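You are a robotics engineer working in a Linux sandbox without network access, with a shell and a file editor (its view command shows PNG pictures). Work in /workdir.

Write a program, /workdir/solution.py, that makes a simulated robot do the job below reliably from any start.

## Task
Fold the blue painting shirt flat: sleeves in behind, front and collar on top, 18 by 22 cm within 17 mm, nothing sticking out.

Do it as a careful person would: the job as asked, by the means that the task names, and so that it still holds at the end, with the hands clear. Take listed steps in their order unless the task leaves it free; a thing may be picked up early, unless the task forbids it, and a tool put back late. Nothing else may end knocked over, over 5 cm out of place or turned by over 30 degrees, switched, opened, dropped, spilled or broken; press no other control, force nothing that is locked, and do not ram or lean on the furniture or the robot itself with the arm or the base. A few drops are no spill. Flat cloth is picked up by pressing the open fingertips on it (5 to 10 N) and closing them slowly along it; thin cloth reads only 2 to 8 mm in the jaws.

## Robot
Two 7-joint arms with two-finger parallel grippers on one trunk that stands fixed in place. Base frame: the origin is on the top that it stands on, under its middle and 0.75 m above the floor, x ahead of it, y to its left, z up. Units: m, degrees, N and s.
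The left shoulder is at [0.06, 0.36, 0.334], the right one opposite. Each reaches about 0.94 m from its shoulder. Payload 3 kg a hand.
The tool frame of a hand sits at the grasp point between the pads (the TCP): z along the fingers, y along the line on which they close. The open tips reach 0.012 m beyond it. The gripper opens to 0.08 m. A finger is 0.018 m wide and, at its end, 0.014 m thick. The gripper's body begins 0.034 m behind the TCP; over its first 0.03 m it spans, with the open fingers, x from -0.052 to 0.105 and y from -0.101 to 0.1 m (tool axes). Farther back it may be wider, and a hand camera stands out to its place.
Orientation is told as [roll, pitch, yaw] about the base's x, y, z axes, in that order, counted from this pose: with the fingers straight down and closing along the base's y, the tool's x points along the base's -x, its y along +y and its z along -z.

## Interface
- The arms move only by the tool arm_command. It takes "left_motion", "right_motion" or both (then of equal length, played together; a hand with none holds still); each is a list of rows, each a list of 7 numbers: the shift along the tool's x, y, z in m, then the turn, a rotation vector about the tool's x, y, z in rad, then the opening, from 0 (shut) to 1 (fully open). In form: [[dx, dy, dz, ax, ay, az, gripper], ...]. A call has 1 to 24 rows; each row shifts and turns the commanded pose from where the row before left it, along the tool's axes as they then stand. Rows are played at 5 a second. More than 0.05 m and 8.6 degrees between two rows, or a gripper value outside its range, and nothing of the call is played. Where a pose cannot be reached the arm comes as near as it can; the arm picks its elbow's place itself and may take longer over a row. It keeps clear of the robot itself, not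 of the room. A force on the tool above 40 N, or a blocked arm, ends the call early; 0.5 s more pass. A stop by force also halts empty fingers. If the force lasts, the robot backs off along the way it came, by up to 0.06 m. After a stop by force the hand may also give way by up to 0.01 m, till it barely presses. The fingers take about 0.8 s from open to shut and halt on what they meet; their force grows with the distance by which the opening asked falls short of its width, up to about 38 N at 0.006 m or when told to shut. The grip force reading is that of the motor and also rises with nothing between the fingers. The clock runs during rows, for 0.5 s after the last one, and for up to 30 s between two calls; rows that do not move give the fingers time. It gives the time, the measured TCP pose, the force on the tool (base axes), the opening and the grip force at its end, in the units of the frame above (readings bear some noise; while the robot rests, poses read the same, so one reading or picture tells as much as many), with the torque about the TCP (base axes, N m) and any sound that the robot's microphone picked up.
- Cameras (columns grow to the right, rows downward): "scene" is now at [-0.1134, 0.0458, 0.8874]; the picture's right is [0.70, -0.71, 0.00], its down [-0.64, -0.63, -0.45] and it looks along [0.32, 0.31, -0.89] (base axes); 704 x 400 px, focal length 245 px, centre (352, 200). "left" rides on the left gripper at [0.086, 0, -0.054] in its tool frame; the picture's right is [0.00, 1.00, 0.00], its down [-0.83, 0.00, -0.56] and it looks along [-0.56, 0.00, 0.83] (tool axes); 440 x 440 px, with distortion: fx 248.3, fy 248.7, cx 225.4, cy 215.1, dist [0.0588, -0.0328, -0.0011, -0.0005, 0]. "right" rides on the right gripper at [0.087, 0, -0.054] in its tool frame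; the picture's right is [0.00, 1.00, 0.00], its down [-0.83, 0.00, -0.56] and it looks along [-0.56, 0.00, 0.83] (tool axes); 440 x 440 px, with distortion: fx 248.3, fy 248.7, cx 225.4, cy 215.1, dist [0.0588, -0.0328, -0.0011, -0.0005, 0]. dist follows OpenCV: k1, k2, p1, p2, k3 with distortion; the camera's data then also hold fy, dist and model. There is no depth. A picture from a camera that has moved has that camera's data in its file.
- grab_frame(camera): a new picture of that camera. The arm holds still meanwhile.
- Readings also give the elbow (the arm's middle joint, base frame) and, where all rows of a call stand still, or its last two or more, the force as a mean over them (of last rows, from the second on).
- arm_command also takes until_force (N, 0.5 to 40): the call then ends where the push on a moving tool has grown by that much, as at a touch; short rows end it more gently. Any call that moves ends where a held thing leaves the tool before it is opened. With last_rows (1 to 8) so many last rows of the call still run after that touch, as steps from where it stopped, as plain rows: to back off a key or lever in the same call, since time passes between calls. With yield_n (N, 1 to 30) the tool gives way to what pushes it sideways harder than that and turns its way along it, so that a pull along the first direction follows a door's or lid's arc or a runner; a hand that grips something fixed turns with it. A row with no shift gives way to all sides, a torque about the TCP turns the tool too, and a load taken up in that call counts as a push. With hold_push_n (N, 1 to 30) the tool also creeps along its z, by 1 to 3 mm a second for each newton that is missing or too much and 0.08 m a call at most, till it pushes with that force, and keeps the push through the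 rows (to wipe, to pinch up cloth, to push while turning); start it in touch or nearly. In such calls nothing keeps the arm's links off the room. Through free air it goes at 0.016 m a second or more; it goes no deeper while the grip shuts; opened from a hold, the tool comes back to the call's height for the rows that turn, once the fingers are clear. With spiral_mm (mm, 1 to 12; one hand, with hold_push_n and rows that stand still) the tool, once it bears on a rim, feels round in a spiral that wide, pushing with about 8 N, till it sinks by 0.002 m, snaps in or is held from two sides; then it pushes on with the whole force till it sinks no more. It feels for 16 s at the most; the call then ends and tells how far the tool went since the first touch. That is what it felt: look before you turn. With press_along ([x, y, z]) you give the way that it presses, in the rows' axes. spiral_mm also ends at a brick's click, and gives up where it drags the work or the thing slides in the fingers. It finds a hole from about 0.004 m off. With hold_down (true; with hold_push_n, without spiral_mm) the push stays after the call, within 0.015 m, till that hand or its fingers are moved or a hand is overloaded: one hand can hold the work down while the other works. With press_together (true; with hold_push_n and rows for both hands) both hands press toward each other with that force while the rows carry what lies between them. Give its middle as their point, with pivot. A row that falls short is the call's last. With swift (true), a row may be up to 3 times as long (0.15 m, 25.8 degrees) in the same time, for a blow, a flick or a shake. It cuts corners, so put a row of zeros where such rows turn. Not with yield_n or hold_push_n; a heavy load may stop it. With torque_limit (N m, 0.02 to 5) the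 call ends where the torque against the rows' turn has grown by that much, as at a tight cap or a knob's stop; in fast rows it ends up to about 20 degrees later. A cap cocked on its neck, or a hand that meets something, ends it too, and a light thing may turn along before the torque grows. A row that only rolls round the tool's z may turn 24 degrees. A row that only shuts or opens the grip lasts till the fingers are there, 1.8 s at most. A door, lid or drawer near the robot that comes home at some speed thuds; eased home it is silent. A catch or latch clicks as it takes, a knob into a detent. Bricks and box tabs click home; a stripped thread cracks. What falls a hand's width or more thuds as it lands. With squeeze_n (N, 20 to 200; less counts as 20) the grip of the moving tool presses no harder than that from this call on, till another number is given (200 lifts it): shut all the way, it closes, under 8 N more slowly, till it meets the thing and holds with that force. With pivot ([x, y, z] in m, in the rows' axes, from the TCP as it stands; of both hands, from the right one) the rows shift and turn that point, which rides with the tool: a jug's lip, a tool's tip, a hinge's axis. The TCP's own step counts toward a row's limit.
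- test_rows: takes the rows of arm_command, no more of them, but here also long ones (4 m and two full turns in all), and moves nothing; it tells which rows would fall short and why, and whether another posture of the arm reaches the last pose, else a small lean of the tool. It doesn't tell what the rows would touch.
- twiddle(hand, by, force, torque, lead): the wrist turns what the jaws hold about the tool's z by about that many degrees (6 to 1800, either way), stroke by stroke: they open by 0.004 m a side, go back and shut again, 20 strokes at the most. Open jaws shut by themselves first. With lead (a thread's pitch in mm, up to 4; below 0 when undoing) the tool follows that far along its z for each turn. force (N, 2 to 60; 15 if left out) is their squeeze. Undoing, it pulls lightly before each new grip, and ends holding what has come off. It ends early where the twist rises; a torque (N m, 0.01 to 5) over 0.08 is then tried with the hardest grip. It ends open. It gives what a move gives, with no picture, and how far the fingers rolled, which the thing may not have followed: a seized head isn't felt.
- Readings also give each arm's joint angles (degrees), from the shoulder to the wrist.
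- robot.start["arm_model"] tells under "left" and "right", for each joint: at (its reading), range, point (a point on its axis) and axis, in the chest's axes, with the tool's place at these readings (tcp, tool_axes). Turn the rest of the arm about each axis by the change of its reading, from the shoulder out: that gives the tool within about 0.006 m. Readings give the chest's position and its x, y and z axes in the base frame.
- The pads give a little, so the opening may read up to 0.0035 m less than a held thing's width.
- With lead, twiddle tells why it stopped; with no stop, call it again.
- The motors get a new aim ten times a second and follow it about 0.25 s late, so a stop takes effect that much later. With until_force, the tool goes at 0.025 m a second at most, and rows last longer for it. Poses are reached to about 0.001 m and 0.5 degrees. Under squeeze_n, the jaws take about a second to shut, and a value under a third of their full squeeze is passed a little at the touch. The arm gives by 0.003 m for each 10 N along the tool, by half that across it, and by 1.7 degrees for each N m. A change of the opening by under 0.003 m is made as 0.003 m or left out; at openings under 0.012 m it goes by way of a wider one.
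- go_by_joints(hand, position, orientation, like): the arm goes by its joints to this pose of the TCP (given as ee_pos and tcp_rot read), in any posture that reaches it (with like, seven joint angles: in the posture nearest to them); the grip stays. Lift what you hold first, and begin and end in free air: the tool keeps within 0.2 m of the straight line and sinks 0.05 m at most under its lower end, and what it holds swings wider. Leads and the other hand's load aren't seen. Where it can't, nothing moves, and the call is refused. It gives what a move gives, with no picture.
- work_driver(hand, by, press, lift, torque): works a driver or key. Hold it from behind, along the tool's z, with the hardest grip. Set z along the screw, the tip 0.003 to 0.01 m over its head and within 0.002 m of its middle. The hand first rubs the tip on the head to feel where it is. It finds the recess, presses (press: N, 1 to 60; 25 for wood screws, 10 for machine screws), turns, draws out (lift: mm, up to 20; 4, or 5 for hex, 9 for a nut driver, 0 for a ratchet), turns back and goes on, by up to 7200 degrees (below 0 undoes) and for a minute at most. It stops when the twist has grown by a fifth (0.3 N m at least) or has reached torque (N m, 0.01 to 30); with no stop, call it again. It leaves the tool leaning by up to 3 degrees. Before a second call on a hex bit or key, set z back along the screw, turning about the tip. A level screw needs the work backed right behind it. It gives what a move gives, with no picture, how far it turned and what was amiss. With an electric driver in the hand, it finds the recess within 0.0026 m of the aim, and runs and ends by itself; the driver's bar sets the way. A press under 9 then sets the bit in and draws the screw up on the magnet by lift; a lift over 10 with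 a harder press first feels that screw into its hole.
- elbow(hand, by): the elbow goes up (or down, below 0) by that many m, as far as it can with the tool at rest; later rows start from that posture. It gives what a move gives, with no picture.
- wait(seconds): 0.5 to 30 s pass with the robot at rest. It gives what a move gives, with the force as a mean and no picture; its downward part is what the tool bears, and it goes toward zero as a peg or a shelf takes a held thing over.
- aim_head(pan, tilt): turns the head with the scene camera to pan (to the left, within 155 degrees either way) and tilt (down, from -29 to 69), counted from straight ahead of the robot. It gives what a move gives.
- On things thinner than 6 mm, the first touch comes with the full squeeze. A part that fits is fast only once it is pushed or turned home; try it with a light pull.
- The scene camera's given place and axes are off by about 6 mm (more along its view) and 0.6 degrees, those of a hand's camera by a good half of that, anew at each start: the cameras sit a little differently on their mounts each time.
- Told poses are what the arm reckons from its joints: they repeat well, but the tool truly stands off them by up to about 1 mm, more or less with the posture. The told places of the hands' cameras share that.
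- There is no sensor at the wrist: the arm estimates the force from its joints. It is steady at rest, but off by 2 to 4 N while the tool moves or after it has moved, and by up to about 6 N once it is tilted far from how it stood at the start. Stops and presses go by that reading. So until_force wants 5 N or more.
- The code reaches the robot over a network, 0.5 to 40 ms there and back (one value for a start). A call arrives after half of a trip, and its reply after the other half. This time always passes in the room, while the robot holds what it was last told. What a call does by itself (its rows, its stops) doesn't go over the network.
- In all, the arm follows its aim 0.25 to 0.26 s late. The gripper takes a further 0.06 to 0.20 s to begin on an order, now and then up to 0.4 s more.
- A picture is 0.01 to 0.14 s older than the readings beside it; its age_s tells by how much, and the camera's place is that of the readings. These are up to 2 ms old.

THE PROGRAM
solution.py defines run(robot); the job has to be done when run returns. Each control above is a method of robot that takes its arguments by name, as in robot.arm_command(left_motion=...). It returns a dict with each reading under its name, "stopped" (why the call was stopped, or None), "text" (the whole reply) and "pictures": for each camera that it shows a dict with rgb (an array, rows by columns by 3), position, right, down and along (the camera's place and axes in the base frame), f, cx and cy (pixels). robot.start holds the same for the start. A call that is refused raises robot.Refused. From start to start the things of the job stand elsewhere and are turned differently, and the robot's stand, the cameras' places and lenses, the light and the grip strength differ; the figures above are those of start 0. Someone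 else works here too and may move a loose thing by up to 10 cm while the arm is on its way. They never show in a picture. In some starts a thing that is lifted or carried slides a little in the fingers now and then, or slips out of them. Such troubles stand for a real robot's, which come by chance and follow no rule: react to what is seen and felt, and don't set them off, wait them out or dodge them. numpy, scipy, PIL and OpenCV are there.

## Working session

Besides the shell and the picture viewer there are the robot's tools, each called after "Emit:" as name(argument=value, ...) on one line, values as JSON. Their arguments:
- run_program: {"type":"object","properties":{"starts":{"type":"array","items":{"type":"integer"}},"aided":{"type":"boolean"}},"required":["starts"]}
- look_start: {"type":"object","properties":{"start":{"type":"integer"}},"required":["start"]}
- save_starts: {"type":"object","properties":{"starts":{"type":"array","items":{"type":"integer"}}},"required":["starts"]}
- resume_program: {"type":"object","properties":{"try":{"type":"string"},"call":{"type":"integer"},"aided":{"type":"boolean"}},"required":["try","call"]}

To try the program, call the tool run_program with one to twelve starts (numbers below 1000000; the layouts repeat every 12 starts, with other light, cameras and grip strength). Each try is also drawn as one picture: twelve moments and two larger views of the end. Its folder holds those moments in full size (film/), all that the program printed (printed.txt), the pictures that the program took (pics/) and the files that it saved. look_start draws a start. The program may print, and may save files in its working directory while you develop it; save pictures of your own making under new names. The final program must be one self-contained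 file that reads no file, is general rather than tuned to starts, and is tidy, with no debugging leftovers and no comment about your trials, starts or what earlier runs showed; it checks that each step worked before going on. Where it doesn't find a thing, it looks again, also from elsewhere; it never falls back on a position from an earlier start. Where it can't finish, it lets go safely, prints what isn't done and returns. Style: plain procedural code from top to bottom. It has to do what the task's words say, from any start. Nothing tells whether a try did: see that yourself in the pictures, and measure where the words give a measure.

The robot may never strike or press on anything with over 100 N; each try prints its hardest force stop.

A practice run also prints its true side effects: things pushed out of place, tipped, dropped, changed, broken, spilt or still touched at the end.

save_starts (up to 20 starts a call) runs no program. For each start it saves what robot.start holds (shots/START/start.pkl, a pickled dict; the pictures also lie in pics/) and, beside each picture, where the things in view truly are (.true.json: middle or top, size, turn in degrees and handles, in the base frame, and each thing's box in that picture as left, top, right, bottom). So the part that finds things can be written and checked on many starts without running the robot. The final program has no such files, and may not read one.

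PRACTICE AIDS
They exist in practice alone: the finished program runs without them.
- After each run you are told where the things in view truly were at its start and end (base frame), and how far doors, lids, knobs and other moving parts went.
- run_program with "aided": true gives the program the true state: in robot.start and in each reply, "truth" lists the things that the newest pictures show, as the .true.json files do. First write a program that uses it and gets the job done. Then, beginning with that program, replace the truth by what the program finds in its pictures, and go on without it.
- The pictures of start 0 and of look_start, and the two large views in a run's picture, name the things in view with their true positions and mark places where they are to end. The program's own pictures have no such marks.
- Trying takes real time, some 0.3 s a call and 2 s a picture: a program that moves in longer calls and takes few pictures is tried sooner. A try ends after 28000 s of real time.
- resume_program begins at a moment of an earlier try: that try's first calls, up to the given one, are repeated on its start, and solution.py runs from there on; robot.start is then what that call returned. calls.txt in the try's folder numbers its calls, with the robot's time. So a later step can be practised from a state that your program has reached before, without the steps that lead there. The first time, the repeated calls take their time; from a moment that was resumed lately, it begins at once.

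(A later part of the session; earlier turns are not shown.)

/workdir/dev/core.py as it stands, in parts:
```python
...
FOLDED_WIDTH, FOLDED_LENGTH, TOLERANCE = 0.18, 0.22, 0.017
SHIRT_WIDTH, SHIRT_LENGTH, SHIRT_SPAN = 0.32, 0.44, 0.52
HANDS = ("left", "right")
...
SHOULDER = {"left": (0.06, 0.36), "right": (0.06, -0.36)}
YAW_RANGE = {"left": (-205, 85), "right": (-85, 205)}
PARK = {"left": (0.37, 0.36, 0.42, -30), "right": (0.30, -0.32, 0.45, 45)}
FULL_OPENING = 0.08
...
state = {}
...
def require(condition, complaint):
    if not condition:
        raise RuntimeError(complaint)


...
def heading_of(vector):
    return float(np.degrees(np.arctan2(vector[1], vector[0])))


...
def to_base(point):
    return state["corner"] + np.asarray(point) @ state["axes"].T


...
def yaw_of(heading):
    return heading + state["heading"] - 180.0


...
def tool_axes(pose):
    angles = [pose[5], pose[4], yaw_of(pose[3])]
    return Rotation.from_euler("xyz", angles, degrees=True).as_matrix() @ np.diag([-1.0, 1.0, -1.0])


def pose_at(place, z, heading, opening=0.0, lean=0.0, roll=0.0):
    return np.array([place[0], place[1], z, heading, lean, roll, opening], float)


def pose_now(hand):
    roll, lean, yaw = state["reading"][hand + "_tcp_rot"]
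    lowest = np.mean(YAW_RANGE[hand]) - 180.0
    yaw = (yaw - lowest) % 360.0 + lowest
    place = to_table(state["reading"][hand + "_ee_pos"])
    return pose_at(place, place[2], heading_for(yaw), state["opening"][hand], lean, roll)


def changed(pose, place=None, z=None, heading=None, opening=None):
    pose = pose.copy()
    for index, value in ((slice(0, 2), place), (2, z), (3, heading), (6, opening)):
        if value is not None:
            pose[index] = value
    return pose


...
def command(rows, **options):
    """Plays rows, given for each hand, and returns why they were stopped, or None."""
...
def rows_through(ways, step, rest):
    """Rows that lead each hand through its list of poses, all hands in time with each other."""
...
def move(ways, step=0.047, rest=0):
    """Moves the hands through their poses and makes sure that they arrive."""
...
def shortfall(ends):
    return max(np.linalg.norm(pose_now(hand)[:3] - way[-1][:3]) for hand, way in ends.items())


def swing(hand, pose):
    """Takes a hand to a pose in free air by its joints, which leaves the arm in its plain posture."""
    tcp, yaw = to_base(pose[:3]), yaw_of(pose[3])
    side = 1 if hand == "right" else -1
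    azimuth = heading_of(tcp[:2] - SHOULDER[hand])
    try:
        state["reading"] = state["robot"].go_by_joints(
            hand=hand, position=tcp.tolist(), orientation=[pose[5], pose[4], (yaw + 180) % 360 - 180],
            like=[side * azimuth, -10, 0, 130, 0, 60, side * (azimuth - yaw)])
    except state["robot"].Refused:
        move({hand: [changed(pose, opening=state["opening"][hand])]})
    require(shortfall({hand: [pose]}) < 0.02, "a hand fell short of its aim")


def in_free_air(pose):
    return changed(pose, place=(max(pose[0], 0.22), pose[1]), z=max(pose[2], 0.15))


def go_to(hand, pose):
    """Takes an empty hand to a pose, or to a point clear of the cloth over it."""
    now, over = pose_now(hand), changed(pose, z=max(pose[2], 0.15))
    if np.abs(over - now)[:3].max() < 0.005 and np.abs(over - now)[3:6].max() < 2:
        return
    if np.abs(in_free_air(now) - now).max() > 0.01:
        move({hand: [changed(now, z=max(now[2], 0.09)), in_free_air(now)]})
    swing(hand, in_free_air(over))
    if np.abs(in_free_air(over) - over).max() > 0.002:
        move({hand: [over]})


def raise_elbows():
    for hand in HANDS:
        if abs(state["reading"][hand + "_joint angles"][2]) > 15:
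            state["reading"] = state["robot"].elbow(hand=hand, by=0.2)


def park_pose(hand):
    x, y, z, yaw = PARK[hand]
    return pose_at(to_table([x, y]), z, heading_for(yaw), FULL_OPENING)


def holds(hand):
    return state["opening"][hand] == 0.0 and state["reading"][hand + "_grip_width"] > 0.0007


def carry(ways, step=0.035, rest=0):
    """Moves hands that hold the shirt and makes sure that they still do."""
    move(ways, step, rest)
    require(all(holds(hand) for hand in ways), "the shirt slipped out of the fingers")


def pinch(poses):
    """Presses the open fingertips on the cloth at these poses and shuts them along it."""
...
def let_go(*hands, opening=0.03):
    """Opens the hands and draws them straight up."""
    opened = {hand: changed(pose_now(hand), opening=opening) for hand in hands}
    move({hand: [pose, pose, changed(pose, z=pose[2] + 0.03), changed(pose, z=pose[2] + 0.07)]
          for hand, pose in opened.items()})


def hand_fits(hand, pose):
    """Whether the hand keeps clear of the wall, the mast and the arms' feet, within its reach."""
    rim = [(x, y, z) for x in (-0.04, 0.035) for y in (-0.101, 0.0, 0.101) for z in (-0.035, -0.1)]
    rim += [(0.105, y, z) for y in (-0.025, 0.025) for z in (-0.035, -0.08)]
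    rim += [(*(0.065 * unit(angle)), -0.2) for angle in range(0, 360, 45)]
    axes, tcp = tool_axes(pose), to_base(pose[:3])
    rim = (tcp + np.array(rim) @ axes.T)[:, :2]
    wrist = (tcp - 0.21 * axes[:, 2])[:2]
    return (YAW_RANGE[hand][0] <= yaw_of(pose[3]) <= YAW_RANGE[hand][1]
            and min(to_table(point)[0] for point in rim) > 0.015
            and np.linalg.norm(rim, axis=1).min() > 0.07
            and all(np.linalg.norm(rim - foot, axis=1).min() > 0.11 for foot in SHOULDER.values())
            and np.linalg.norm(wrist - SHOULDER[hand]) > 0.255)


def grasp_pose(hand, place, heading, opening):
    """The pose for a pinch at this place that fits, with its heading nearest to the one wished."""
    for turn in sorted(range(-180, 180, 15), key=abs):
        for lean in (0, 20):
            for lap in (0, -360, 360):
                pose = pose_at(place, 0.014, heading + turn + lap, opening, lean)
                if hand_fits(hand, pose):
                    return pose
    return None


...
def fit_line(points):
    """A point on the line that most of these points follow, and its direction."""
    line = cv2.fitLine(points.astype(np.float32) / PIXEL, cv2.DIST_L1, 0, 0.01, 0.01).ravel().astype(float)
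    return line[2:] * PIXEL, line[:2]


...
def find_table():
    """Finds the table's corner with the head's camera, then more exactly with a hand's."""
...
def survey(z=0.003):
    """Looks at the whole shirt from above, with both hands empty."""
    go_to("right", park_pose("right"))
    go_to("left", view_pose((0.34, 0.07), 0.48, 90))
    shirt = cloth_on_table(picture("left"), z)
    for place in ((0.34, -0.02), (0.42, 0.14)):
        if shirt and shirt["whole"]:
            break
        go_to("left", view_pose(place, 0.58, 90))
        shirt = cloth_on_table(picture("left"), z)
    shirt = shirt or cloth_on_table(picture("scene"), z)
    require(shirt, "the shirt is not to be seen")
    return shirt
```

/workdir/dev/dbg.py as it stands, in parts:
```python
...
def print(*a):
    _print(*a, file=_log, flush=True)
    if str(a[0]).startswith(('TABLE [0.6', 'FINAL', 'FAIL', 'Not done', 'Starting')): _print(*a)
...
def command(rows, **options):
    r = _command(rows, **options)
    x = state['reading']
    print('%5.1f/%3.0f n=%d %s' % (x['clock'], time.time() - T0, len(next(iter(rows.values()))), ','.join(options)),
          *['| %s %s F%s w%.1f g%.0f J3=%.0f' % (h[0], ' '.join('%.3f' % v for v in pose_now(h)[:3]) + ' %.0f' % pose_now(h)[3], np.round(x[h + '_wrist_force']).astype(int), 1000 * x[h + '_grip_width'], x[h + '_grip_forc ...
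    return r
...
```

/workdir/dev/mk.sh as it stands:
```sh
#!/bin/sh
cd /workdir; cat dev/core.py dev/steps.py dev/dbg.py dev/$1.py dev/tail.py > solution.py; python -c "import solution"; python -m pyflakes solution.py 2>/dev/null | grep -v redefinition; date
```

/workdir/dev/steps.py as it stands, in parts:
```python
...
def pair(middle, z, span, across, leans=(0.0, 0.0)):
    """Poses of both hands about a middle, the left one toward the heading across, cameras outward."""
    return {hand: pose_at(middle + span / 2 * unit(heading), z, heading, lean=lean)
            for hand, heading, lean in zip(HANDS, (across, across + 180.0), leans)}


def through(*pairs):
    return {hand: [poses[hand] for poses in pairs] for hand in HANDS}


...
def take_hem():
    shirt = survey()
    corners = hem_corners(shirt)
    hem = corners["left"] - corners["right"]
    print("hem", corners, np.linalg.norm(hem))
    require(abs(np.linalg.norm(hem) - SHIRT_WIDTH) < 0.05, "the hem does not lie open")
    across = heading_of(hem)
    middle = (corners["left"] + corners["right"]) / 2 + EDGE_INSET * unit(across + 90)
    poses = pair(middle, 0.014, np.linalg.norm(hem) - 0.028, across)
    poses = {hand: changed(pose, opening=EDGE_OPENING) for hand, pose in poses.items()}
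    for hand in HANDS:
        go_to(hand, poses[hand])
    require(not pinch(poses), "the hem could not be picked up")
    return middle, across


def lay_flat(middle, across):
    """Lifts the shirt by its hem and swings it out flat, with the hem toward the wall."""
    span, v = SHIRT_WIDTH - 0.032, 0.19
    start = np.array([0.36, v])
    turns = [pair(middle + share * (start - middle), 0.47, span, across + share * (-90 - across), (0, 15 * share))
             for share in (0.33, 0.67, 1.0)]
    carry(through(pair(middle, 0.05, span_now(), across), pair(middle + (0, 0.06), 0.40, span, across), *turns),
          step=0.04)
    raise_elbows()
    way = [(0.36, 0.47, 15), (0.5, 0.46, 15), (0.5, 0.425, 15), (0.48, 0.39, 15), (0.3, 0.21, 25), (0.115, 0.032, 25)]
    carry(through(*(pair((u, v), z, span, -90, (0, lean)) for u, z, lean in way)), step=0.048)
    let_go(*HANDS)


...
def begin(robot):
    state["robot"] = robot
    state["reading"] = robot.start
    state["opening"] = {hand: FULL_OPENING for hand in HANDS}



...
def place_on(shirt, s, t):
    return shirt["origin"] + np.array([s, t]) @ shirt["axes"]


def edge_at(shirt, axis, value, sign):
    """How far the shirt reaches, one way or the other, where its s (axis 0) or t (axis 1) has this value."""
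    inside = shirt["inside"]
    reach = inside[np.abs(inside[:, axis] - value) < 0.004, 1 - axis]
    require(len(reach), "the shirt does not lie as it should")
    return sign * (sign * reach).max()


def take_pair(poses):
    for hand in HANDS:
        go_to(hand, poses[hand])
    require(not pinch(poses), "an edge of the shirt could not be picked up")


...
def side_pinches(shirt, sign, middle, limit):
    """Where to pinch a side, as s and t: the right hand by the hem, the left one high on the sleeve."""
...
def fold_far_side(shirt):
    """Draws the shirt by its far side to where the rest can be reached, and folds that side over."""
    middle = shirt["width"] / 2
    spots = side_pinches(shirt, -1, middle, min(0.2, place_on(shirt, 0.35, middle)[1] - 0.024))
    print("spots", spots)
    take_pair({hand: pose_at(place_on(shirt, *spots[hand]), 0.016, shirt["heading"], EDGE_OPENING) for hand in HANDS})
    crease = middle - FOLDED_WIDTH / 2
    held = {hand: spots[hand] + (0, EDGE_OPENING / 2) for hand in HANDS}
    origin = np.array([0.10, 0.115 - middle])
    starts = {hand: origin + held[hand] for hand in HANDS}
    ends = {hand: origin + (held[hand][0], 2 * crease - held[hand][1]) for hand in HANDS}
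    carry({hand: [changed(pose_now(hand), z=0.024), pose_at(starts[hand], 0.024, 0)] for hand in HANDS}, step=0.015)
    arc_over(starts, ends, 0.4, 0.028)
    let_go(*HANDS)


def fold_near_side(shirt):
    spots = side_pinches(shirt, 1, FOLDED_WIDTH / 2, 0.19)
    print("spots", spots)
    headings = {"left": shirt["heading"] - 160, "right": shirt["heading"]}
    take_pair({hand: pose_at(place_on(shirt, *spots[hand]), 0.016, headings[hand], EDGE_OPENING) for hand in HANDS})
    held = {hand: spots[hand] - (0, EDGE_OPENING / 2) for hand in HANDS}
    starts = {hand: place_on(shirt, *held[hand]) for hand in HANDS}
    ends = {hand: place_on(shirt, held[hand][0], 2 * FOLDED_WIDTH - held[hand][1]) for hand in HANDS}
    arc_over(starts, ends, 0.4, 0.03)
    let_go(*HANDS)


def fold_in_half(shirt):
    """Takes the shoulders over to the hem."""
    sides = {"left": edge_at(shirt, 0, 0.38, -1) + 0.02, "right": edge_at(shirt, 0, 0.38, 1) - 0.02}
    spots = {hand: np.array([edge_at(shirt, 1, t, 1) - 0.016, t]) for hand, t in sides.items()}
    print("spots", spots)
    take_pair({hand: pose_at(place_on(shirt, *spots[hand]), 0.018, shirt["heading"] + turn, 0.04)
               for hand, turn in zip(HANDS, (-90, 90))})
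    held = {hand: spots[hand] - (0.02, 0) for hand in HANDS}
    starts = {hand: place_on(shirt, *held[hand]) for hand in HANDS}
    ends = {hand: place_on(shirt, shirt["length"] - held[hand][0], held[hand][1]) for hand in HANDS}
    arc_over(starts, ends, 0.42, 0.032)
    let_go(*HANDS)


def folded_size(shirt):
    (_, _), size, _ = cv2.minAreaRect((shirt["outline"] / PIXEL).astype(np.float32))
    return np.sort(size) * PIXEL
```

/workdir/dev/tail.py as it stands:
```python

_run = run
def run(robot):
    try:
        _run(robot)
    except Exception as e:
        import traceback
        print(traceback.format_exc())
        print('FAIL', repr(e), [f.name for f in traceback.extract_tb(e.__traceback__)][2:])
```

View /workdir/pics/m1.png

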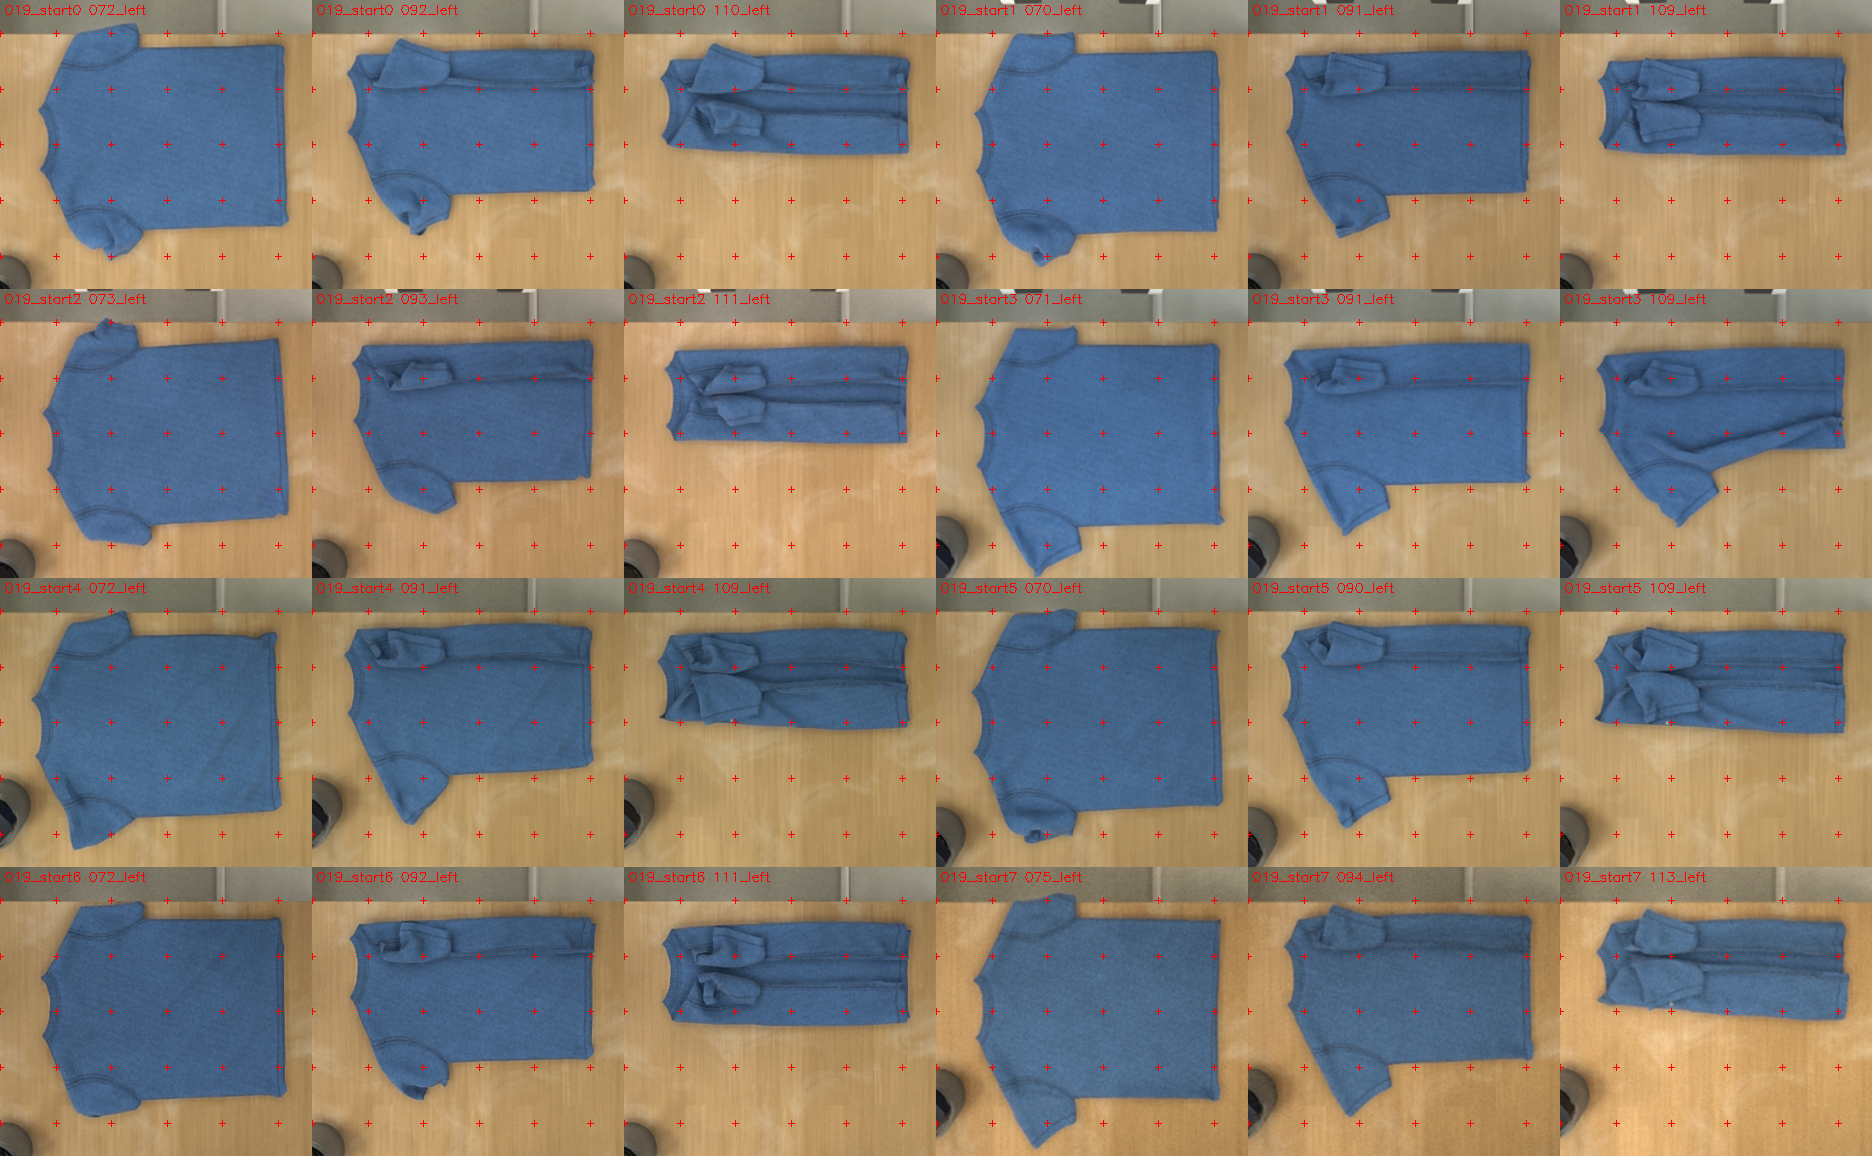

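```bash
cd /workdir; python - <<'EOF'
import re
c=open('dev/core.py').read()
c=c.replace('''def swing(hand, pose):
    """Takes a hand to a pose in free air by its joints, which leaves the arm in its plain posture."""
    tcp, yaw = to_base(pose[:3]), yaw_of(pose[3])
    side = 1 if hand == "right" else -1
    azimuth = heading_of(tcp[:2] - SHOULDER[hand])
    try:
        state["reading"] = state["robot"].go_by_joints(
            hand=hand, position=tcp.tolist(), orientation=[pose[5], pose[4], (yaw + 180) % 360 - 180],
            like=[side * azimuth, -10, 0, 130, 0, 60, side * (azimuth - yaw)])
''','''def wrist_from_shoulder(hand, pose):
    return to_base(pose[:3]) - HAND_LENGTH * tool_axes(pose)[:, 2] - (*SHOULDER[hand], SHOULDER_HEIGHT)


def angle_between(first, second, opposite):
    """A triangle's angle, from the sides beside it and the one opposite."""
    return np.degrees(np.arccos(np.clip((first ** 2 + second ** 2 - opposite ** 2) / (2 * first * second), -1, 1)))


def plain_posture(hand, pose):
    """Joint angles that bring the hand about to a pose with the elbow straight up."""
    wrist = wrist_from_shoulder(hand, pose)
    side, azimuth = (1 if hand == "right" else -1), heading_of(wrist)
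    reach = np.array([np.linalg.norm(wrist[:2]) - WRIST_OFFSET, wrist[2]])
    shoulder = 75.4 - heading_of(reach) - angle_between(UPPER_ARM, np.linalg.norm(reach), FOREARM)
    elbow = min(206.7 - angle_between(UPPER_ARM, FOREARM, np.linalg.norm(reach)), 173.0)
    return [side * azimuth, shoulder, 0, elbow, 0, 180 - shoulder - elbow, side * (azimuth - yaw_of(pose[3]))]


def swing(hand, pose):
    """Takes a hand to a pose in free air by its joints, which leaves the arm in its plain posture."""
    try:
        state["reading"] = state["robot"].go_by_joints(
            hand=hand, position=to_base(pose[:3]).tolist(),
            orientation=[pose[5], pose[4], (yaw_of(pose[3]) + 180) % 360 - 180], like=plain_posture(hand, pose))
''')
c=c.replace('''YAW_RANGE =''','''SHOULDER_HEIGHT, UPPER_ARM, FOREARM, WRIST_OFFSET, HAND_LENGTH = 0.334, 0.3266, 0.3928, 0.088, 0.207
YAW_RANGE =''',1)
c=c.replace('''def in_free_air(pose):
    return changed(pose, place=(max(pose[0], 0.22), pose[1]), z=max(pose[2], 0.15))


def go_to(hand, pose):
    """Takes an empty hand to a pose, or to a point clear of the cloth over it."""
    now, over = pose_now(hand), changed(pose, z=max(pose[2], 0.15))
    if np.abs(over - now)[:3].max() < 0.005 and np.abs(over - now)[3:6].max() < 2:
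        return
    if np.abs(in_free_air(now) - now).max() > 0.01:
        move({hand: [changed(now, z=max(now[2], 0.09)), in_free_air(now)]})
    swing(hand, in_free_air(over))
    if np.abs(in_free_air(over) - over).max() > 0.002:
        move({hand: [over]})
''','''def in_free_air(pose):
    """The nearest pose that is clear of the cloth, the wall and the trunk."""
    return changed(pose, place=(np.clip(pose[0], 0.22, 0.44), pose[1]), z=max(pose[2], 0.15))


def approach(hand, pose):
    """Takes an empty hand through free air to near a pose."""
    now, aim = pose_now(hand), in_free_air(pose)
    if np.abs(in_free_air(now) - now).max() > 0.01:
        move({hand: [changed(now, z=max(now[2], 0.08)), in_free_air(now)]})
    if shortfall({hand: [aim]}) > 0.005 or np.abs(aim - now)[3:6].max() > 2:
        swing(hand, aim)


def go_to(hand, pose):
    if shortfall({hand: [pose]}) > 0.005 or np.abs(pose - pose_now(hand))[3:6].max() > 2:
        approach(hand, pose)
    if shortfall({hand: [pose]}) > 0.005:
        move({hand: [pose]})
''')
c=c.replace('''    return state["opening"][hand] == 0.0 and state["reading"][hand + "_grip_width"] > 0.0007
''','''    width, force = (state["reading"][hand + name] for name in ("_grip_width", "_grip_force"))
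    return state["opening"][hand] == 0.0 and width > 0.0007 and force > 1.8
''')
c=c.replace('''    wrist = (tcp - 0.21 * axes[:, 2])[:2]
''','')
c=c.replace("np.linalg.norm(wrist - SHOULDER[hand]) > 0.255)","np.linalg.norm(wrist_from_shoulder(hand, pose)[:2]) > 0.305)")
c=c.replace("for lean in (0, 20):","for lean in (0, 15, 30):")
c=c.replace("cv2.DIST_L1, 0, 0.01, 0.01)","cv2.DIST_HUBER, 1.0, 0.01, 0.001)")
c=c.replace('PARK = {"left": (0.37, 0.36, 0.42, -30), "right": (0.30, -0.32, 0.45, 45)}','PARK = {"left": (0.37, 0.36, 0.42, -30), "right": (0.30, -0.32, 0.45, 45)}')
open('dev/core.py','w').write(c)

s=open('dev/steps.py').read()
s=s.replace('''    go_to(hand, pose)
    move({hand: [changed(pose, z=0.10)]})
''','''    go_to(hand, changed(pose, z=0.10))
''')
s=s.replace('''    for hand in HANDS:
        go_to(hand, poses[hand])
    require(not pinch(poses), "the hem''','''    for hand in HANDS:
        approach(hand, poses[hand])
    require(not pinch(poses), "the hem''')
s=s.replace('''        go_to(hand, poses[hand])
    require(not pinch(poses), "an edge''','''        approach(hand, poses[hand])
    require(not pinch(poses), "an edge''')
s=s.replace("span, v = SHIRT_WIDTH - 0.032, 0.19","span, v = SHIRT_WIDTH - 0.032, 0.21")
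s=s.replace("(0, 15 * share))","(0, 22 * share))")
s=s.replace("way = [(0.36, 0.47, 15), (0.5, 0.46, 15), (0.5, 0.425, 15), (0.48, 0.39, 15), (0.3, 0.21, 25), (0.115, 0.032, 25)]",
"way = [(0.36, 0.47, 22), (0.5, 0.46, 22), (0.5, 0.425, 22), (0.48, 0.39, 22), (0.3, 0.21, 35), (0.115, 0.032, 30)]")
s=s.replace("origin = np.array([0.10, 0.115 - middle])","origin = np.array([0.08, 0.115 - middle])")
s=s.replace("spots = side_pinches(shirt, 1, FOLDED_WIDTH / 2, 0.19)","spots = side_pinches(shirt, 1, FOLDED_WIDTH / 2, 0.235)")
s=s.replace("2 * FOLDED_WIDTH - held[hand][1])","2 * FOLDED_WIDTH + 0.01 - held[hand][1])")
s=s[:s.index("def fold_in_half")]+'''def fold_in_half(shirt):
    """Takes the shoulders over to the hem, on a way that keeps the lifted part hanging straight down."""
    sides = {"left": edge_at(shirt, 0, 0.40, -1) + 0.018, "right": edge_at(shirt, 0, 0.40, 1) - 0.018}
    spots = {hand: np.array([edge_at(shirt, 1, t, 1) - 0.016, t]) for hand, t in sides.items()}
    print("spots", spots)
    take_pair({hand: pose_at(place_on(shirt, *spots[hand]), 0.018, shirt["heading"] + turn, 0.04)
               for hand, turn in zip(HANDS, (-90, 90))})
    raise_elbows()
    ways = {}
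    for hand in HANDS:
        s, t = spots[hand] - (0.02, 0)
        stretch = 2 * s - shirt["length"]
        ways[hand] = [changed(pose_now(hand), place=place_on(shirt, s - share * stretch, t), z=z + rise * stretch)
                      for share, rise, z in ((0.02, 0.06, 0.02), (0.42, 0.45, 0.02), (0.58, 0.45, 0.02), (1, 0, 0.038))]
    carry({hand: way[:2] for hand, way in ways.items()}, step=0.025)
    raise_elbows()
    carry({hand: way[2:] for hand, way in ways.items()}, step=0.025)
    let_go(*HANDS)


'''+s[s.index("def folded_size"):]
open('dev/steps.py','w').write(s)

d=open('dev/dbg.py').read()
d=d.replace("w%.1f g%.0f J3=%.0f'","w%.1f g%.0f J%s'").replace("x[h + '_joint angles'][2]) for h in rows]","np.round(x[h + '_joint angles'][:4]).astype(int)) for h in rows]")
open('dev/dbg.py','w').write(d)
EOF
grep -n "PARK" dev/core.py; dev/mk.sh e1
```

```text
20:PARK = {"left": (0.37, 0.36, 0.42, -30), "right": (0.30, -0.32, 0.45, 45)}
210:    x, y, z, yaw = PARK[hand]
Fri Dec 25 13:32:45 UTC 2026
```

```bash
cd /workdir; sed -i 's/    go_to("right", park_pose("right"))/    approach("right", park_pose("right"))/' dev/core.py; dev/mk.sh e1
```

```text
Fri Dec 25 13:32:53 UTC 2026
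```

Emit:
run_program(starts=[0,1,2,3,4,5,6,7,8,9,10,11], aided=true)

```text
start 0: the program ran to its end; ended at 120 s after 48 calls; force stops 0; side effects: smock is still touched; picture: runs/021_start0/film.png
truly, at the start (base frame, m): blue painting shirt middle [0.295, 0.14, 0.022], its own corners (two of the hem, then the upper outer ends) [[0.301, 0.196, 0.003], [0.298, 0.134, 0.002], [0.225, 0.143, 0.001], [0.416, 0.12, 0.002]], the middle of its top edge [0.302, 0.083, 0.002], 22% lying open
truly, at the end (base frame, m): blue painting shirt middle [0.357, -0.034, 0.007], its own corners (two of the hem, then the upper outer ends) [[0.618, -0.059, 0.032], [0.403, -0.288, 0.024], [0.187, -0.097, 0.01], [0.361, 0.144, 0.002]], the middle of its top edge [0.217, 0.102, 0.002], 90% lying open
FAIL RuntimeError('a hand fell short of its aim') ['lay_flat', 'carry', 'move', 'require']

start 1: the program ran to its end; ended at 108 s after 49 calls; force stops 1, the hardest at 40 N; side effects: smock is still touched; picture: runs/021_start1/film.png
truly, at the start (base frame, m): blue painting shirt middle [0.315, 0.122, 0.022], its own corners (two of the hem, then the upper outer ends) [[0.333, 0.174, 0.003], [0.317, 0.115, 0.002], [0.248, 0.14, 0.001], [0.429, 0.075, 0.002]], the middle of its top edge [0.31, 0.064, 0.002], 22% lying open
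truly, at the end (base frame, m): blue painting shirt middle [0.347, -0.032, 0.006], its own corners (two of the hem, then the upper outer ends) [[0.608, -0.054, 0.034], [0.399, -0.279, 0.027], [0.124, -0.12, 0.001], [0.37, 0.156, 0.001]], the middle of its top edge [0.203, 0.105, 0.002], 92% lying open
FAIL RuntimeError('a hand fell short of its aim') ['lay_flat', 'carry', 'move', 'require']

start 2: the program ran to its end; ended at 191 s after 85 calls; force stops 0; side effects: none; picture: runs/021_start2/film.png
truly, at the start (base frame, m): blue painting shirt middle [0.251, 0.139, 0.022], its own corners (two of the hem, then the upper outer ends) [[0.286, 0.182, 0.003], [0.249, 0.132, 0.002], [0.195, 0.181, 0.001], [0.339, 0.054, 0.002]], the middle of its top edge [0.224, 0.088, 0.002], 22% lying open
truly, at the end (base frame, m): blue painting shirt middle [0.431, 0.02, 0.008], its own corners (two of the hem, then the upper outer ends) [[0.615, -0.11, 0.023], [0.553, -0.155, 0.007], [0.34, 0.103, 0.027], [0.387, 0.146, 0.012]], the middle of its top edge [0.29, 0.156, 0.002], 52% lying open
FAIL RuntimeError('a hand fell short of its aim') ['fold_in_half', 'take_pair', 'approach', 'swing', 'swing', 'move', 'require']

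start 3: the program ran to its end; ended at 114 s after 50 calls; force stops 0; side effects: none; picture: runs/021_start3/film.png
truly, at the start (base frame, m): blue painting shirt middle [0.298, 0.084, 0.022], its own corners (two of the hem, then the upper outer ends) [[0.317, 0.136, 0.003], [0.3, 0.077, 0.002], [0.231, 0.103, 0.001], [0.411, 0.035, 0.002]], the middle of its top edge [0.292, 0.026, 0.002], 22% lying open
truly, at the end (base frame, m): blue painting shirt middle [0.317, -0.075, 0.004], its own corners (two of the hem, then the upper outer ends) [[0.594, -0.11, 0.01], [0.369, -0.324, 0.009], [0.074, -0.169, 0.003], [0.36, 0.098, 0.001]], the middle of its top edge [0.176, 0.063, 0.002], 96% lying open
FAIL RuntimeError('a hand fell short of its aim') ['survey', 'approach', 'move', 'require']

start 4: the program ran to its end; ended at 73 s after 39 calls; force stops 0; side effects: none; picture: runs/021_start4/film.png
truly, at the start (base frame, m): blue painting shirt middle [0.165, 0.003, 0.022], its own corners (two of the hem, then the upper outer ends) [[0.175, 0.058, 0.003], [0.167, -0.004, 0.002], [0.095, 0.013, 0.001], [0.284, -0.028, 0.002]], the middle of its top edge [0.166, -0.055, 0.002], 22% lying open
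truly, at the end (base frame, m): blue painting shirt middle [0.327, -0.073, 0.009], its own corners (two of the hem, then the upper outer ends) [[0.405, 0.019, 0.008], [0.467, -0.259, 0.013], [0.524, -0.076, 0.001], [0.083, 0.049, 0.012]], the middle of its top edge [0.322, 0.067, 0.002], 56% lying open
FAIL RuntimeError('the hem does not lie open') ['take_hem', 'require']

start 5: the program ran to its end; ended at 107 s after 51 calls; force stops 0; side effects: none; picture: runs/021_start5/film.png
truly, at the start (base frame, m): blue painting shirt middle [0.22, 0.077, 0.022], its own corners (two of the hem, then the upper outer ends) [[0.237, 0.13, 0.003], [0.221, 0.07, 0.002], [0.152, 0.095, 0.001], [0.334, 0.032, 0.002]], the middle of its top edge [0.215, 0.02, 0.002], 22% lying open
truly, at the end (base frame, m): blue painting shirt middle [0.321, -0.066, 0.004], its own corners (two of the hem, then the upper outer ends) [[0.594, -0.109, 0.005], [0.369, -0.336, 0.01], [0.091, -0.105, 0.011], [0.369, 0.115, 0.001]], the middle of its top edge [0.182, 0.075, 0.002], 94% lying open
FAIL RuntimeError('a hand fell short of its aim') ['survey', 'approach', 'move', 'require']

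start 6: the program ran to its end; ended at 203 s after 85 calls; force stops 0; side effects: none; picture: runs/021_start6/film.png
truly, at the start (base frame, m): blue painting shirt middle [0.241, 0.11, 0.022], its own corners (two of the hem, then the upper outer ends) [[0.254, 0.164, 0.003], [0.243, 0.103, 0.002], [0.172, 0.122, 0.001], [0.359, 0.074, 0.002]], the middle of its top edge [0.241, 0.052, 0.002], 22% lying open
truly, at the end (base frame, m): blue painting shirt middle [0.433, 0.02, 0.008], its own corners (two of the hem, then the upper outer ends) [[0.61, -0.114, 0.013], [0.542, -0.161, 0.011], [0.368, 0.096, 0.032], [0.386, 0.153, 0.016]], the middle of its top edge [0.288, 0.155, 0.002], 52% lying open
FAIL RuntimeError('a hand fell short of its aim') ['fold_in_half', 'take_pair', 'approach', 'swing', 'swing', 'move', 'require']

start 7: the program ran to its end; ended at 108 s after 53 calls; force stops 0; side effects: none; picture: runs/021_start7/film.png
truly, at the start (base frame, m): blue painting shirt middle [0.217, 0.022, 0.022], its own corners (two of the hem, then the upper outer ends) [[0.254, 0.064, 0.003], [0.216, 0.015, 0.002], [0.162, 0.066, 0.001], [0.303, -0.066, 0.002]], the middle of its top edge [0.189, -0.028, 0.002], 22% lying open
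truly, at the end (base frame, m): blue painting shirt middle [0.296, -0.101, 0.005], its own corners (two of the hem, then the upper outer ends) [[0.57, -0.146, 0.01], [0.349, -0.361, 0.01], [0.106, -0.14, 0.001], [0.327, 0.078, 0.001]], the middle of its top edge [0.155, 0.038, 0.002], 93% lying open
FAIL RuntimeError('a hand fell short of its aim') ['survey', 'approach', 'move', 'require']

start 8: the program ran to its end; ended at 112 s after 49 calls; force stops 0; side effects: smock is still touched; picture: runs/021_start8/film.png
truly, at the start (base frame, m): blue painting shirt middle [0.251, 0.102, 0.022], its own corners (two of the hem, then the upper outer ends) [[0.247, 0.157, 0.003], [0.255, 0.096, 0.002], [0.181, 0.093, 0.001], [0.374, 0.102, 0.002]], the middle of its top edge [0.267, 0.046, 0.002], 22% lying open
truly, at the end (base frame, m): blue painting shirt middle [0.353, -0.031, 0.007], its own corners (two of the hem, then the upper outer ends) [[0.606, -0.052, 0.044], [0.401, -0.282, 0.027], [0.175, -0.103, 0.001], [0.377, 0.148, 0.001]], the middle of its top edge [0.208, 0.103, 0.002], 90% lying open
FAIL RuntimeError('a hand fell short of its aim') ['lay_flat', 'carry', 'move', 'require']

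start 9: the program ran to its end; ended at 111 s after 49 calls; force stops 0; side effects: smock is still touched; picture: runs/021_start9/film.png
truly, at the start (base frame, m): blue painting shirt middle [0.31, 0.127, 0.022], its own corners (two of the hem, then the upper outer ends) [[0.321, 0.181, 0.003], [0.312, 0.12, 0.002], [0.24, 0.138, 0.001], [0.428, 0.094, 0.002]], the middle of its top edge [0.311, 0.069, 0.002], 22% lying open
truly, at the end (base frame, m): blue painting shirt middle [0.352, -0.027, 0.006], its own corners (two of the hem, then the upper outer ends) [[0.604, -0.052, 0.035], [0.399, -0.284, 0.029], [0.172, -0.098, 0.012], [0.385, 0.155, 0.001]], the middle of its top edge [0.212, 0.112, 0.002], 93% lying open
FAIL RuntimeError('a hand fell short of its aim') ['lay_flat', 'carry', 'move', 'require']

start 10: the program ran to its end; ended at 112 s after 49 calls; force stops 0; side effects: smock is still touched; picture: runs/021_start10/film.png
truly, at the start (base frame, m): blue painting shirt middle [0.246, 0.092, 0.022], its own corners (two of the hem, then the upper outer ends) [[0.274, 0.14, 0.003], [0.246, 0.085, 0.002], [0.184, 0.125, 0.001], [0.347, 0.022, 0.002]], the middle of its top edge [0.228, 0.037, 0.002], 22% lying open
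truly, at the end (base frame, m): blue painting shirt middle [0.353, -0.029, 0.007], its own corners (two of the hem, then the upper outer ends) [[0.607, -0.05, 0.032], [0.397, -0.283, 0.025], [0.184, -0.077, 0.001], [0.399, 0.148, 0.001]], the middle of its top edge [0.209, 0.107, 0.002], 92% lying open
FAIL RuntimeError('a hand fell short of its aim') ['lay_flat', 'carry', 'move', 'require']

start 11: the program ran to its end; ended at 105 s after 49 calls; force stops 0; side effects: smock is still touched; picture: runs/021_start11/film.png
truly, at the start (base frame, m): blue painting shirt middle [0.302, 0.081, 0.022], its own corners (two of the hem, then the upper outer ends) [[0.314, 0.135, 0.003], [0.304, 0.074, 0.002], [0.233, 0.092, 0.001], [0.42, 0.047, 0.002]], the middle of its top edge [0.302, 0.023, 0.002], 22% lying open
truly, at the end (base frame, m): blue painting shirt middle [0.354, -0.02, 0.007], its own corners (two of the hem, then the upper outer ends) [[0.613, -0.046, 0.033], [0.407, -0.284, 0.021], [0.134, -0.116, 0.003], [0.411, 0.14, 0.001]], the middle of its top edge [0.217, 0.122, 0.002], 90% lying open
FAIL RuntimeError('a hand fell short of its aim') ['lay_flat', 'carry', 'move', 'require']
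```

```bash
cd /workdir; for s in 0 1 3 7 11; do echo == $s; grep -v truth runs/021_start$s/log.txt | grep -B7 Traceback | cut -c1-330; done; for s in 2; do echo == $s; grep -v truth runs/021_start$s/log.txt | grep -B32 -m1 Traceback | cut -c1-300; done
```

```text
== 0
 87.6/407 n=3  | l 0.465 0.109 0.028 -3 F[0 0 0] w30.4 g0 J[ 38  16   0 163] | r 0.211 0.122 0.028 177 F[-1  0  0] w32.6 g0 J[ 34  32   2 126] 
 89.2/417 n=4 until_force | l 0.464 0.109 0.015 -3 F[0 1 1] w30.3 g0 J[ 38  19   0 162] | r 0.212 0.120 0.016 177 F[1 1 3] w32.6 g0 J[ 34  34   2 125] stopped in row 4 (left hand): the force on the tool changed by as much as was asked; the commanded p
106.1/520 n=8 hold_push_n | l 0.464 0.109 0.015 -2 F[0 2 7] w2.2 g38 J[ 39  19   0 162] | r 0.212 0.120 0.015 177 F[-2 -1  7] w2.7 g12 J[ 34  34   2 125] 
111.3/551 n=23  | l 0.360 0.068 0.468 -90 F[-1  0 -2] w2.0 g38 J[ 63 -21 -24 118] | r 0.360 0.355 0.466 90 F[ 0  2 -1] w2.6 g11 J[ 23 -33  23 125] 
113.2 elbows [[63.2, -20.8, -24.1, 118.4, -8.6, 81.0, -93.2], [34.0, -30.9, 15.0, 125.5, 8.0, 106.2, 1.0]]
119.0/582 n=18  | l 0.131 0.066 0.046 -90 F[-3 -1  0] w2.2 g38 J[164 -99 -92  88] | r 0.115 0.356 0.033 90 F[2 0 1] w2.6 g12 J[ 14  21   4 143] 
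119.7/585 n=1  | l 0.131 0.066 0.047 -90 F[-3 -2  0] w2.2 g38 J[164 -99 -92  88] | r 0.115 0.354 0.032 90 F[-1  1  0] w2.6 g12 J[ 14  21   4 143] 
Traceback (most recent call last):
== 1
 86.4/391 n=4 until_force | l 0.497 0.113 0.015 2 F[0 1 3] w32.7 g0 J[ 38  17   0 168] | r 0.224 0.103 0.015 182 F[ 0 -1  2] w32.4 g0 J[ 35  35   2 122] stopped in row 4 (left hand): the force on the tool changed by as much as was asked; the commanded p
 93.4/435 n=8 hold_push_n | l 0.496 0.112 0.015 2 F[1 2 9] w3.0 g5 J[ 38  17   0 167] | r 0.224 0.103 0.015 181 F[0 0 1] w3.0 g6 J[ 35  35   2 122] stopped in row 7 (left hand): the force on the tool passed its limit at 40 N (the readings are from 
 98.7/465 n=24  | l 0.375 0.064 0.470 -84 F[ 0  0 -3] w2.7 g5 J[ 61 -24 -23 121] | r 0.346 0.344 0.469 96 F[ 1  0 -1] w3.0 g5 J[ 24 -32  22 125] 
 99.4/469 n=1  | l 0.360 0.066 0.469 -90 F[0 0 0] w2.7 g4 J[ 63 -21 -24 119] | r 0.360 0.355 0.469 90 F[ 1  1 -1] w3.0 g6 J[ 24 -33  23 125] 
101.3 elbows [[62.7, -21.4, -23.6, 118.8, -8.6, 81.2, -93.1], [35.3, -31.1, 14.4, 125.3, 8.2, 106.7, 2.2]]
107.3/511 n=18  | l 0.130 0.067 0.046 -90 F[ 0  0 -2] w3.0 g5 J[164 -99 -92  89] | r 0.116 0.355 0.032 90 F[ 0  2 -1] w3.0 g6 J[ 15  20   3 144] 
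108.0/515 n=1  | l 0.129 0.067 0.047 -90 F[ 0  1 -2] w3.0 g5 J[164 -99 -92  89] | r 0.115 0.354 0.032 90 F[-1  2 -2] w3.0 g6 J[ 15  20   3 144] 
Traceback (most recent call last):
== 3
 99.2/450 n=8 hold_push_n | l 0.468 0.085 0.015 -3 F[ 1 -2  7] w2.5 g9 J[ 43  18   0 163] | r 0.207 0.097 0.015 177 F[1 0 7] w2.8 g18 J[ 36  31  -1 131] 
104.3/479 n=23  | l 0.360 0.065 0.468 -90 F[-1 -2 -1] w2.5 g9 J[ 63 -22 -18 120] | r 0.361 0.355 0.466 90 F[3 1 0] w2.5 g17 J[ 22 -44  23 132] 
106.5 elbows [[62.9, -21.8, -18.3, 120.2, -6.4, 80.6, -87.7], [47.9, -39.7, 5.5, 132.7, 5.9, 108.7, 7.1]]
110.6/512 n=18  | l 0.115 0.065 0.033 -90 F[0 0 1] w2.5 g10 J[50 49 -9 91] | r 0.116 0.354 0.031 90 F[2 0 0] w2.5 g17 J[ 23  17  -8 152] 
112.3/521 n=4  | l 0.116 0.064 0.101 -90 F[ 2 -2 -1] w29.5 g0 J[ 52  42 -11  93] | r 0.116 0.355 0.101 90 F[ 1 -1 -1] w29.5 g0 J[ 23   3  -8 155] 
113.2/522 n=4  | r 0.129 0.354 0.108 90 F[1 0 0] w29.5 g0 J[ 24   1  -7 156] 
113.9/523 n=3  | r 0.129 0.354 0.108 90 F[ 1  0 -1] w29.5 g0 J[ 24   1  -7 156] 
Traceback (most recent call last):
== 7
 97.8/445 n=24  | l 0.373 0.065 0.468 -84 F[ 1 -1  0] w3.0 g6 J[ 75 -24 -24 121] | r 0.345 0.343 0.468 96 F[-1 -1  2] w3.5 g4 J[ 14 -52  25 135] 
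 98.6/449 n=1  | l 0.361 0.069 0.468 -90 F[ 1 -1  1] w3.0 g7 J[ 76 -22 -25 119] | r 0.361 0.354 0.468 90 F[ 0 -2  0] w3.5 g4 J[ 13 -54  26 135] 
100.7 elbows [[76.0, -21.6, -24.7, 119.0, -9.3, 81.2, -80.8], [34.5, -47.9, 13.4, 136.2, 9.5, 112.9, -1.3]]
104.9/480 n=18  | l 0.115 0.066 0.033 -90 F[ 0 -2  1] w3.0 g7 J[ 57  51 -13  88] | r 0.115 0.355 0.033 90 F[-1 -1  1] w3.5 g4 J[  2  14   6 157] 
106.8/489 n=4  | l 0.114 0.067 0.102 -90 F[ 1 -1  0] w30.0 g0 J[ 58  44 -15  90] | r 0.115 0.355 0.103 90 F[-1 -2  2] w29.5 g0 J[  2  -1   9 160] 
107.7/490 n=4  | r 0.126 0.355 0.108 90 F[ 0 -2  2] w29.5 g0 J[  3  -3  10 161] 
108.5/490 n=3  | r 0.126 0.355 0.108 90 F[ 0 -2  2] w29.5 g0 J[  3  -3  10 161] 
Traceback (most recent call last):
== 11
 82.6/489 n=4 until_force | l 0.478 0.124 0.015 -1 F[ 0 -2  1] w33.2 g0 J[ 39  18   0 164] | r 0.199 0.129 0.016 179 F[0 0 1] w33.2 g0 J[ 33  34   1 126] stopped in row 4 (left hand): the force on the tool changed by as much as was asked; the commanded p
 89.9/531 n=8 hold_push_n | l 0.477 0.124 0.014 -1 F[-1 -2  6] w2.9 g5 J[ 39  18   0 164] | r 0.198 0.129 0.015 179 F[-1 -3  7] w2.7 g4 J[ 33  34   1 126] 
 95.2/555 n=24  | l 0.375 0.065 0.469 -84 F[-3 -3  2] w2.5 g5 J[ 59 -23 -22 120] | r 0.344 0.345 0.468 96 F[ 0 -1  0] w2.1 g3 J[ 23 -31  22 124] 
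 96.0/557 n=1  | l 0.362 0.067 0.469 -90 F[-2 -4  1] w2.5 g4 J[ 61 -21 -23 118] | r 0.359 0.354 0.469 90 F[ 0 -2  1] w2.1 g3 J[ 22 -32  23 124] 
 97.8 elbows [[60.5, -20.8, -22.6, 118.6, -7.8, 80.5, -94.5], [32.5, -29.9, 15.7, 124.3, 8.4, 106.8, 0.4]]
104.0/585 n=18  | l 0.132 0.066 0.047 -90 F[-1 -2 -1] w2.5 g4 J[164 -99 -92  88] | r 0.115 0.355 0.033 90 F[-1  1  2] w2.1 g4 J[ 13  21   5 142] 
104.7/588 n=1  | l 0.132 0.065 0.047 -90 F[-1 -2  0] w2.5 g4 J[164 -99 -92  88] | r 0.114 0.354 0.032 90 F[-2  1  1] w2.1 g4 J[ 13  21   5 142] 
Traceback (most recent call last):
== 2
173.4/652 n=4  | r 0.220 0.169 0.150 2 F[-1  0  0] w30.4 g0 J[ 64  10 -27 138] 
176.4/654 swing right [0.22, 0.461, 0.449, 89.654, -0.2, 0.1, 0.03] [23.7, -65.1, 0.1, 150.3, 0.3, 94.7, -21.1]  
177.5/655 n=3  | l 0.415 0.114 0.150 -158 F[ 2  1 -1] w29.9 g0 J[ 46  -6  -6 158] 
183.3/658 swing left [0.34, 0.029, 0.387, 90.354, 34.0, 0.3, 0.03] [42.7, -6.5, -23.2, 118.6, 28.0, 83.9, 58.2]  
LYING {'origin': [0.0803, 0.0379], 'heading': 0.8436, 'width': 0.1791, 'taper': -1.878, 'length': 0.4248, 'area': 0.074, 'print': 0.0}
spots {'left': array([0.40013773, 0.02317259]), 'right': array([0.40000768, 0.15624261])}
187.9/661 swing left [0.44, 0.067, 0.15, -89.246, -0.2, -0.1, 0.03] [33.0, -8.7, -0.8, 161.0, 0.1, 27.8, -101.8]  
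190.4/663 n=10  | r 0.424 0.220 0.171 91 F[-1 -2  0] w30.4 g0 J[ 25   1  37 145] 
191.1/663 n=1  | r 0.423 0.220 0.171 91 F[-1 -2  0] w30.4 g0 J[ 25   1  37 145] 
SWING FAILED right [4.40000000e-01 2.00056473e-01 1.50000000e-01 9.08435534e+01
 0.00000000e+00 0.00000000e+00 4.00000000e-02] [23.7, -65.1, 0.1, 150.3, 0.3, 94.8, -21.1] clock: 191.1
left_ee_pos: [0.3752, 0.1611, 0.1501]
left_tcp_rot: [-0.1, -0.2, -133.9]
left_wrist_force: [-0.2, -0.5, 0.2]
left_moment: [0.06, -0.06, -0.04]
left_grip_width: 0.0299
left_grip_force: 0.0
left_joint angles: [33.0, -8.8, -0.8, 161.0, 0.1, 27.8, -101.8]
left_elbow: [0.0891, 0.343, 0.6589]
right_ee_pos: [0.2788, 0.0409, 0.1707]
right_tcp_rot: [-0.3, 0.3, 46.2]
right_wrist_force: [-1.2, -2.0, 0.3]
right_moment: [-0.05, -0.22, 0.22]
right_grip_width: 0.0304
right_grip_force: 0.1
right_joint angles: [24.7, 0.7, 36.6, 145.2, -1.1, 34.6, 16.1]
right_elbow: [0.1031, -0.286, 0.6489]
right hand out of reach, approached as far as the arm can: row 1 (row 1: the arm would meet the other arm; short by 0.033 m and 1.0 degrees)
right joints allow a turn about the tool's z of: [100.0, -110.0]
chest position: [0.0001, 0.0002, 0.3341]
chest axes: [[1.0, 0.0, 0.0], [0.0, 1.0, 0.0], [0.0, 0.0, 1.0]]
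head pan, tilt: [0.0, 58.0]
Traceback (most recent call last):
```

```bash
cd /workdir; cat > dev/e2.py <<'EOF'
def tryit(name, ways, step=0.047):
    rows = rows_through(ways, step, 0)
    for f in range(0, len(next(iter(rows.values()))), 24): command({h: r[f:f+24] for h, r in rows.items()})
    t = [l for l in state['reading']['text'].split('\n') if 'out of reach' in l]
    print('RESULT', name, round(shortfall({h: w[-1:] for h, w in ways.items()}), 4), [x[50:190] for x in t], [state['reading'][h + '_joint angles'] for h in ways])

def run(robot):
    begin(robot)
    find_table()
    span, v = 0.288, 0.21
    p = pair((0.33, 0.11), 0.08, 0.27, 0)
    for h in HANDS: go_to(h, p[h])
    middle, across, start = np.array([0.33, 0.11]), 0, np.array([0.36, v])
    turns = [pair(middle + share * (start - middle), 0.47, span, across + share * (-90 - across), (0, 22 * share)) for share in (0.33, 0.67, 1.0)]
    tryit('lift', through(pair(middle + (0, 0.06), 0.40, span, across), *turns), 0.04)
    way = [(0.36, 0.47, 22), (0.5, 0.46, 22), (0.5, 0.425, 22), (0.48, 0.39, 22), (0.3, 0.21, 30), (0.115, 0.05, 15)]
    ways = through(*(pair((u, v), z, span, -90, (0, lean)) for u, z, lean in way))
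    rows = rows_through(ways, 0.048, 0)
    r = robot.test_rows(**{h + '_motion': np.array(rows[h], float).tolist() for h in rows})
    print('TEST', r)
    for h in HANDS: swing(h, pose_now(h))
    r = robot.test_rows(**{h + '_motion': np.array(rows[h], float).tolist() for h in rows})
    print('TEST', r['text'])
    for k in range(len(way)):
        tryit('lay%d' % k, {h: ways[h][k:k + 1] for h in HANDS}, 0.048)
    tryit('up', {h: [changed(pose_now(h), z=0.11)] for h in HANDS})
    tryit('retreat', {'right': [pose_at((0.16, 0.30), 0.16, 90), pose_at((0.22, 0.28), 0.2, 90)]})
    approach('right', park_pose('right'))
    for h, p in pair((0.44, 0.125), 0.15, 0.24, -90).items(): approach(h, p)
    tryit('in', through(pair((0.49, 0.125), 0.06, 0.135, -90)))
    tryit('down', through(pair((0.49, 0.125), 0.03, 0.135, -90)))
    for u, z in ((0.48, 0.045), (0.33, 0.19), (0.27, 0.19), (0.115, 0.04), (0.115, 0.11)):
        tryit('arc', through(pair((u, 0.125), z, 0.135, -90)), 0.025)
    tryit('apart', through(pair((0.22, 0.14), 0.15, 0.24, -90)), 0.047)
    approach('right', park_pose('right'))
EOF
dev/mk.sh e2
```

```text
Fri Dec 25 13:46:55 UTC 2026
```

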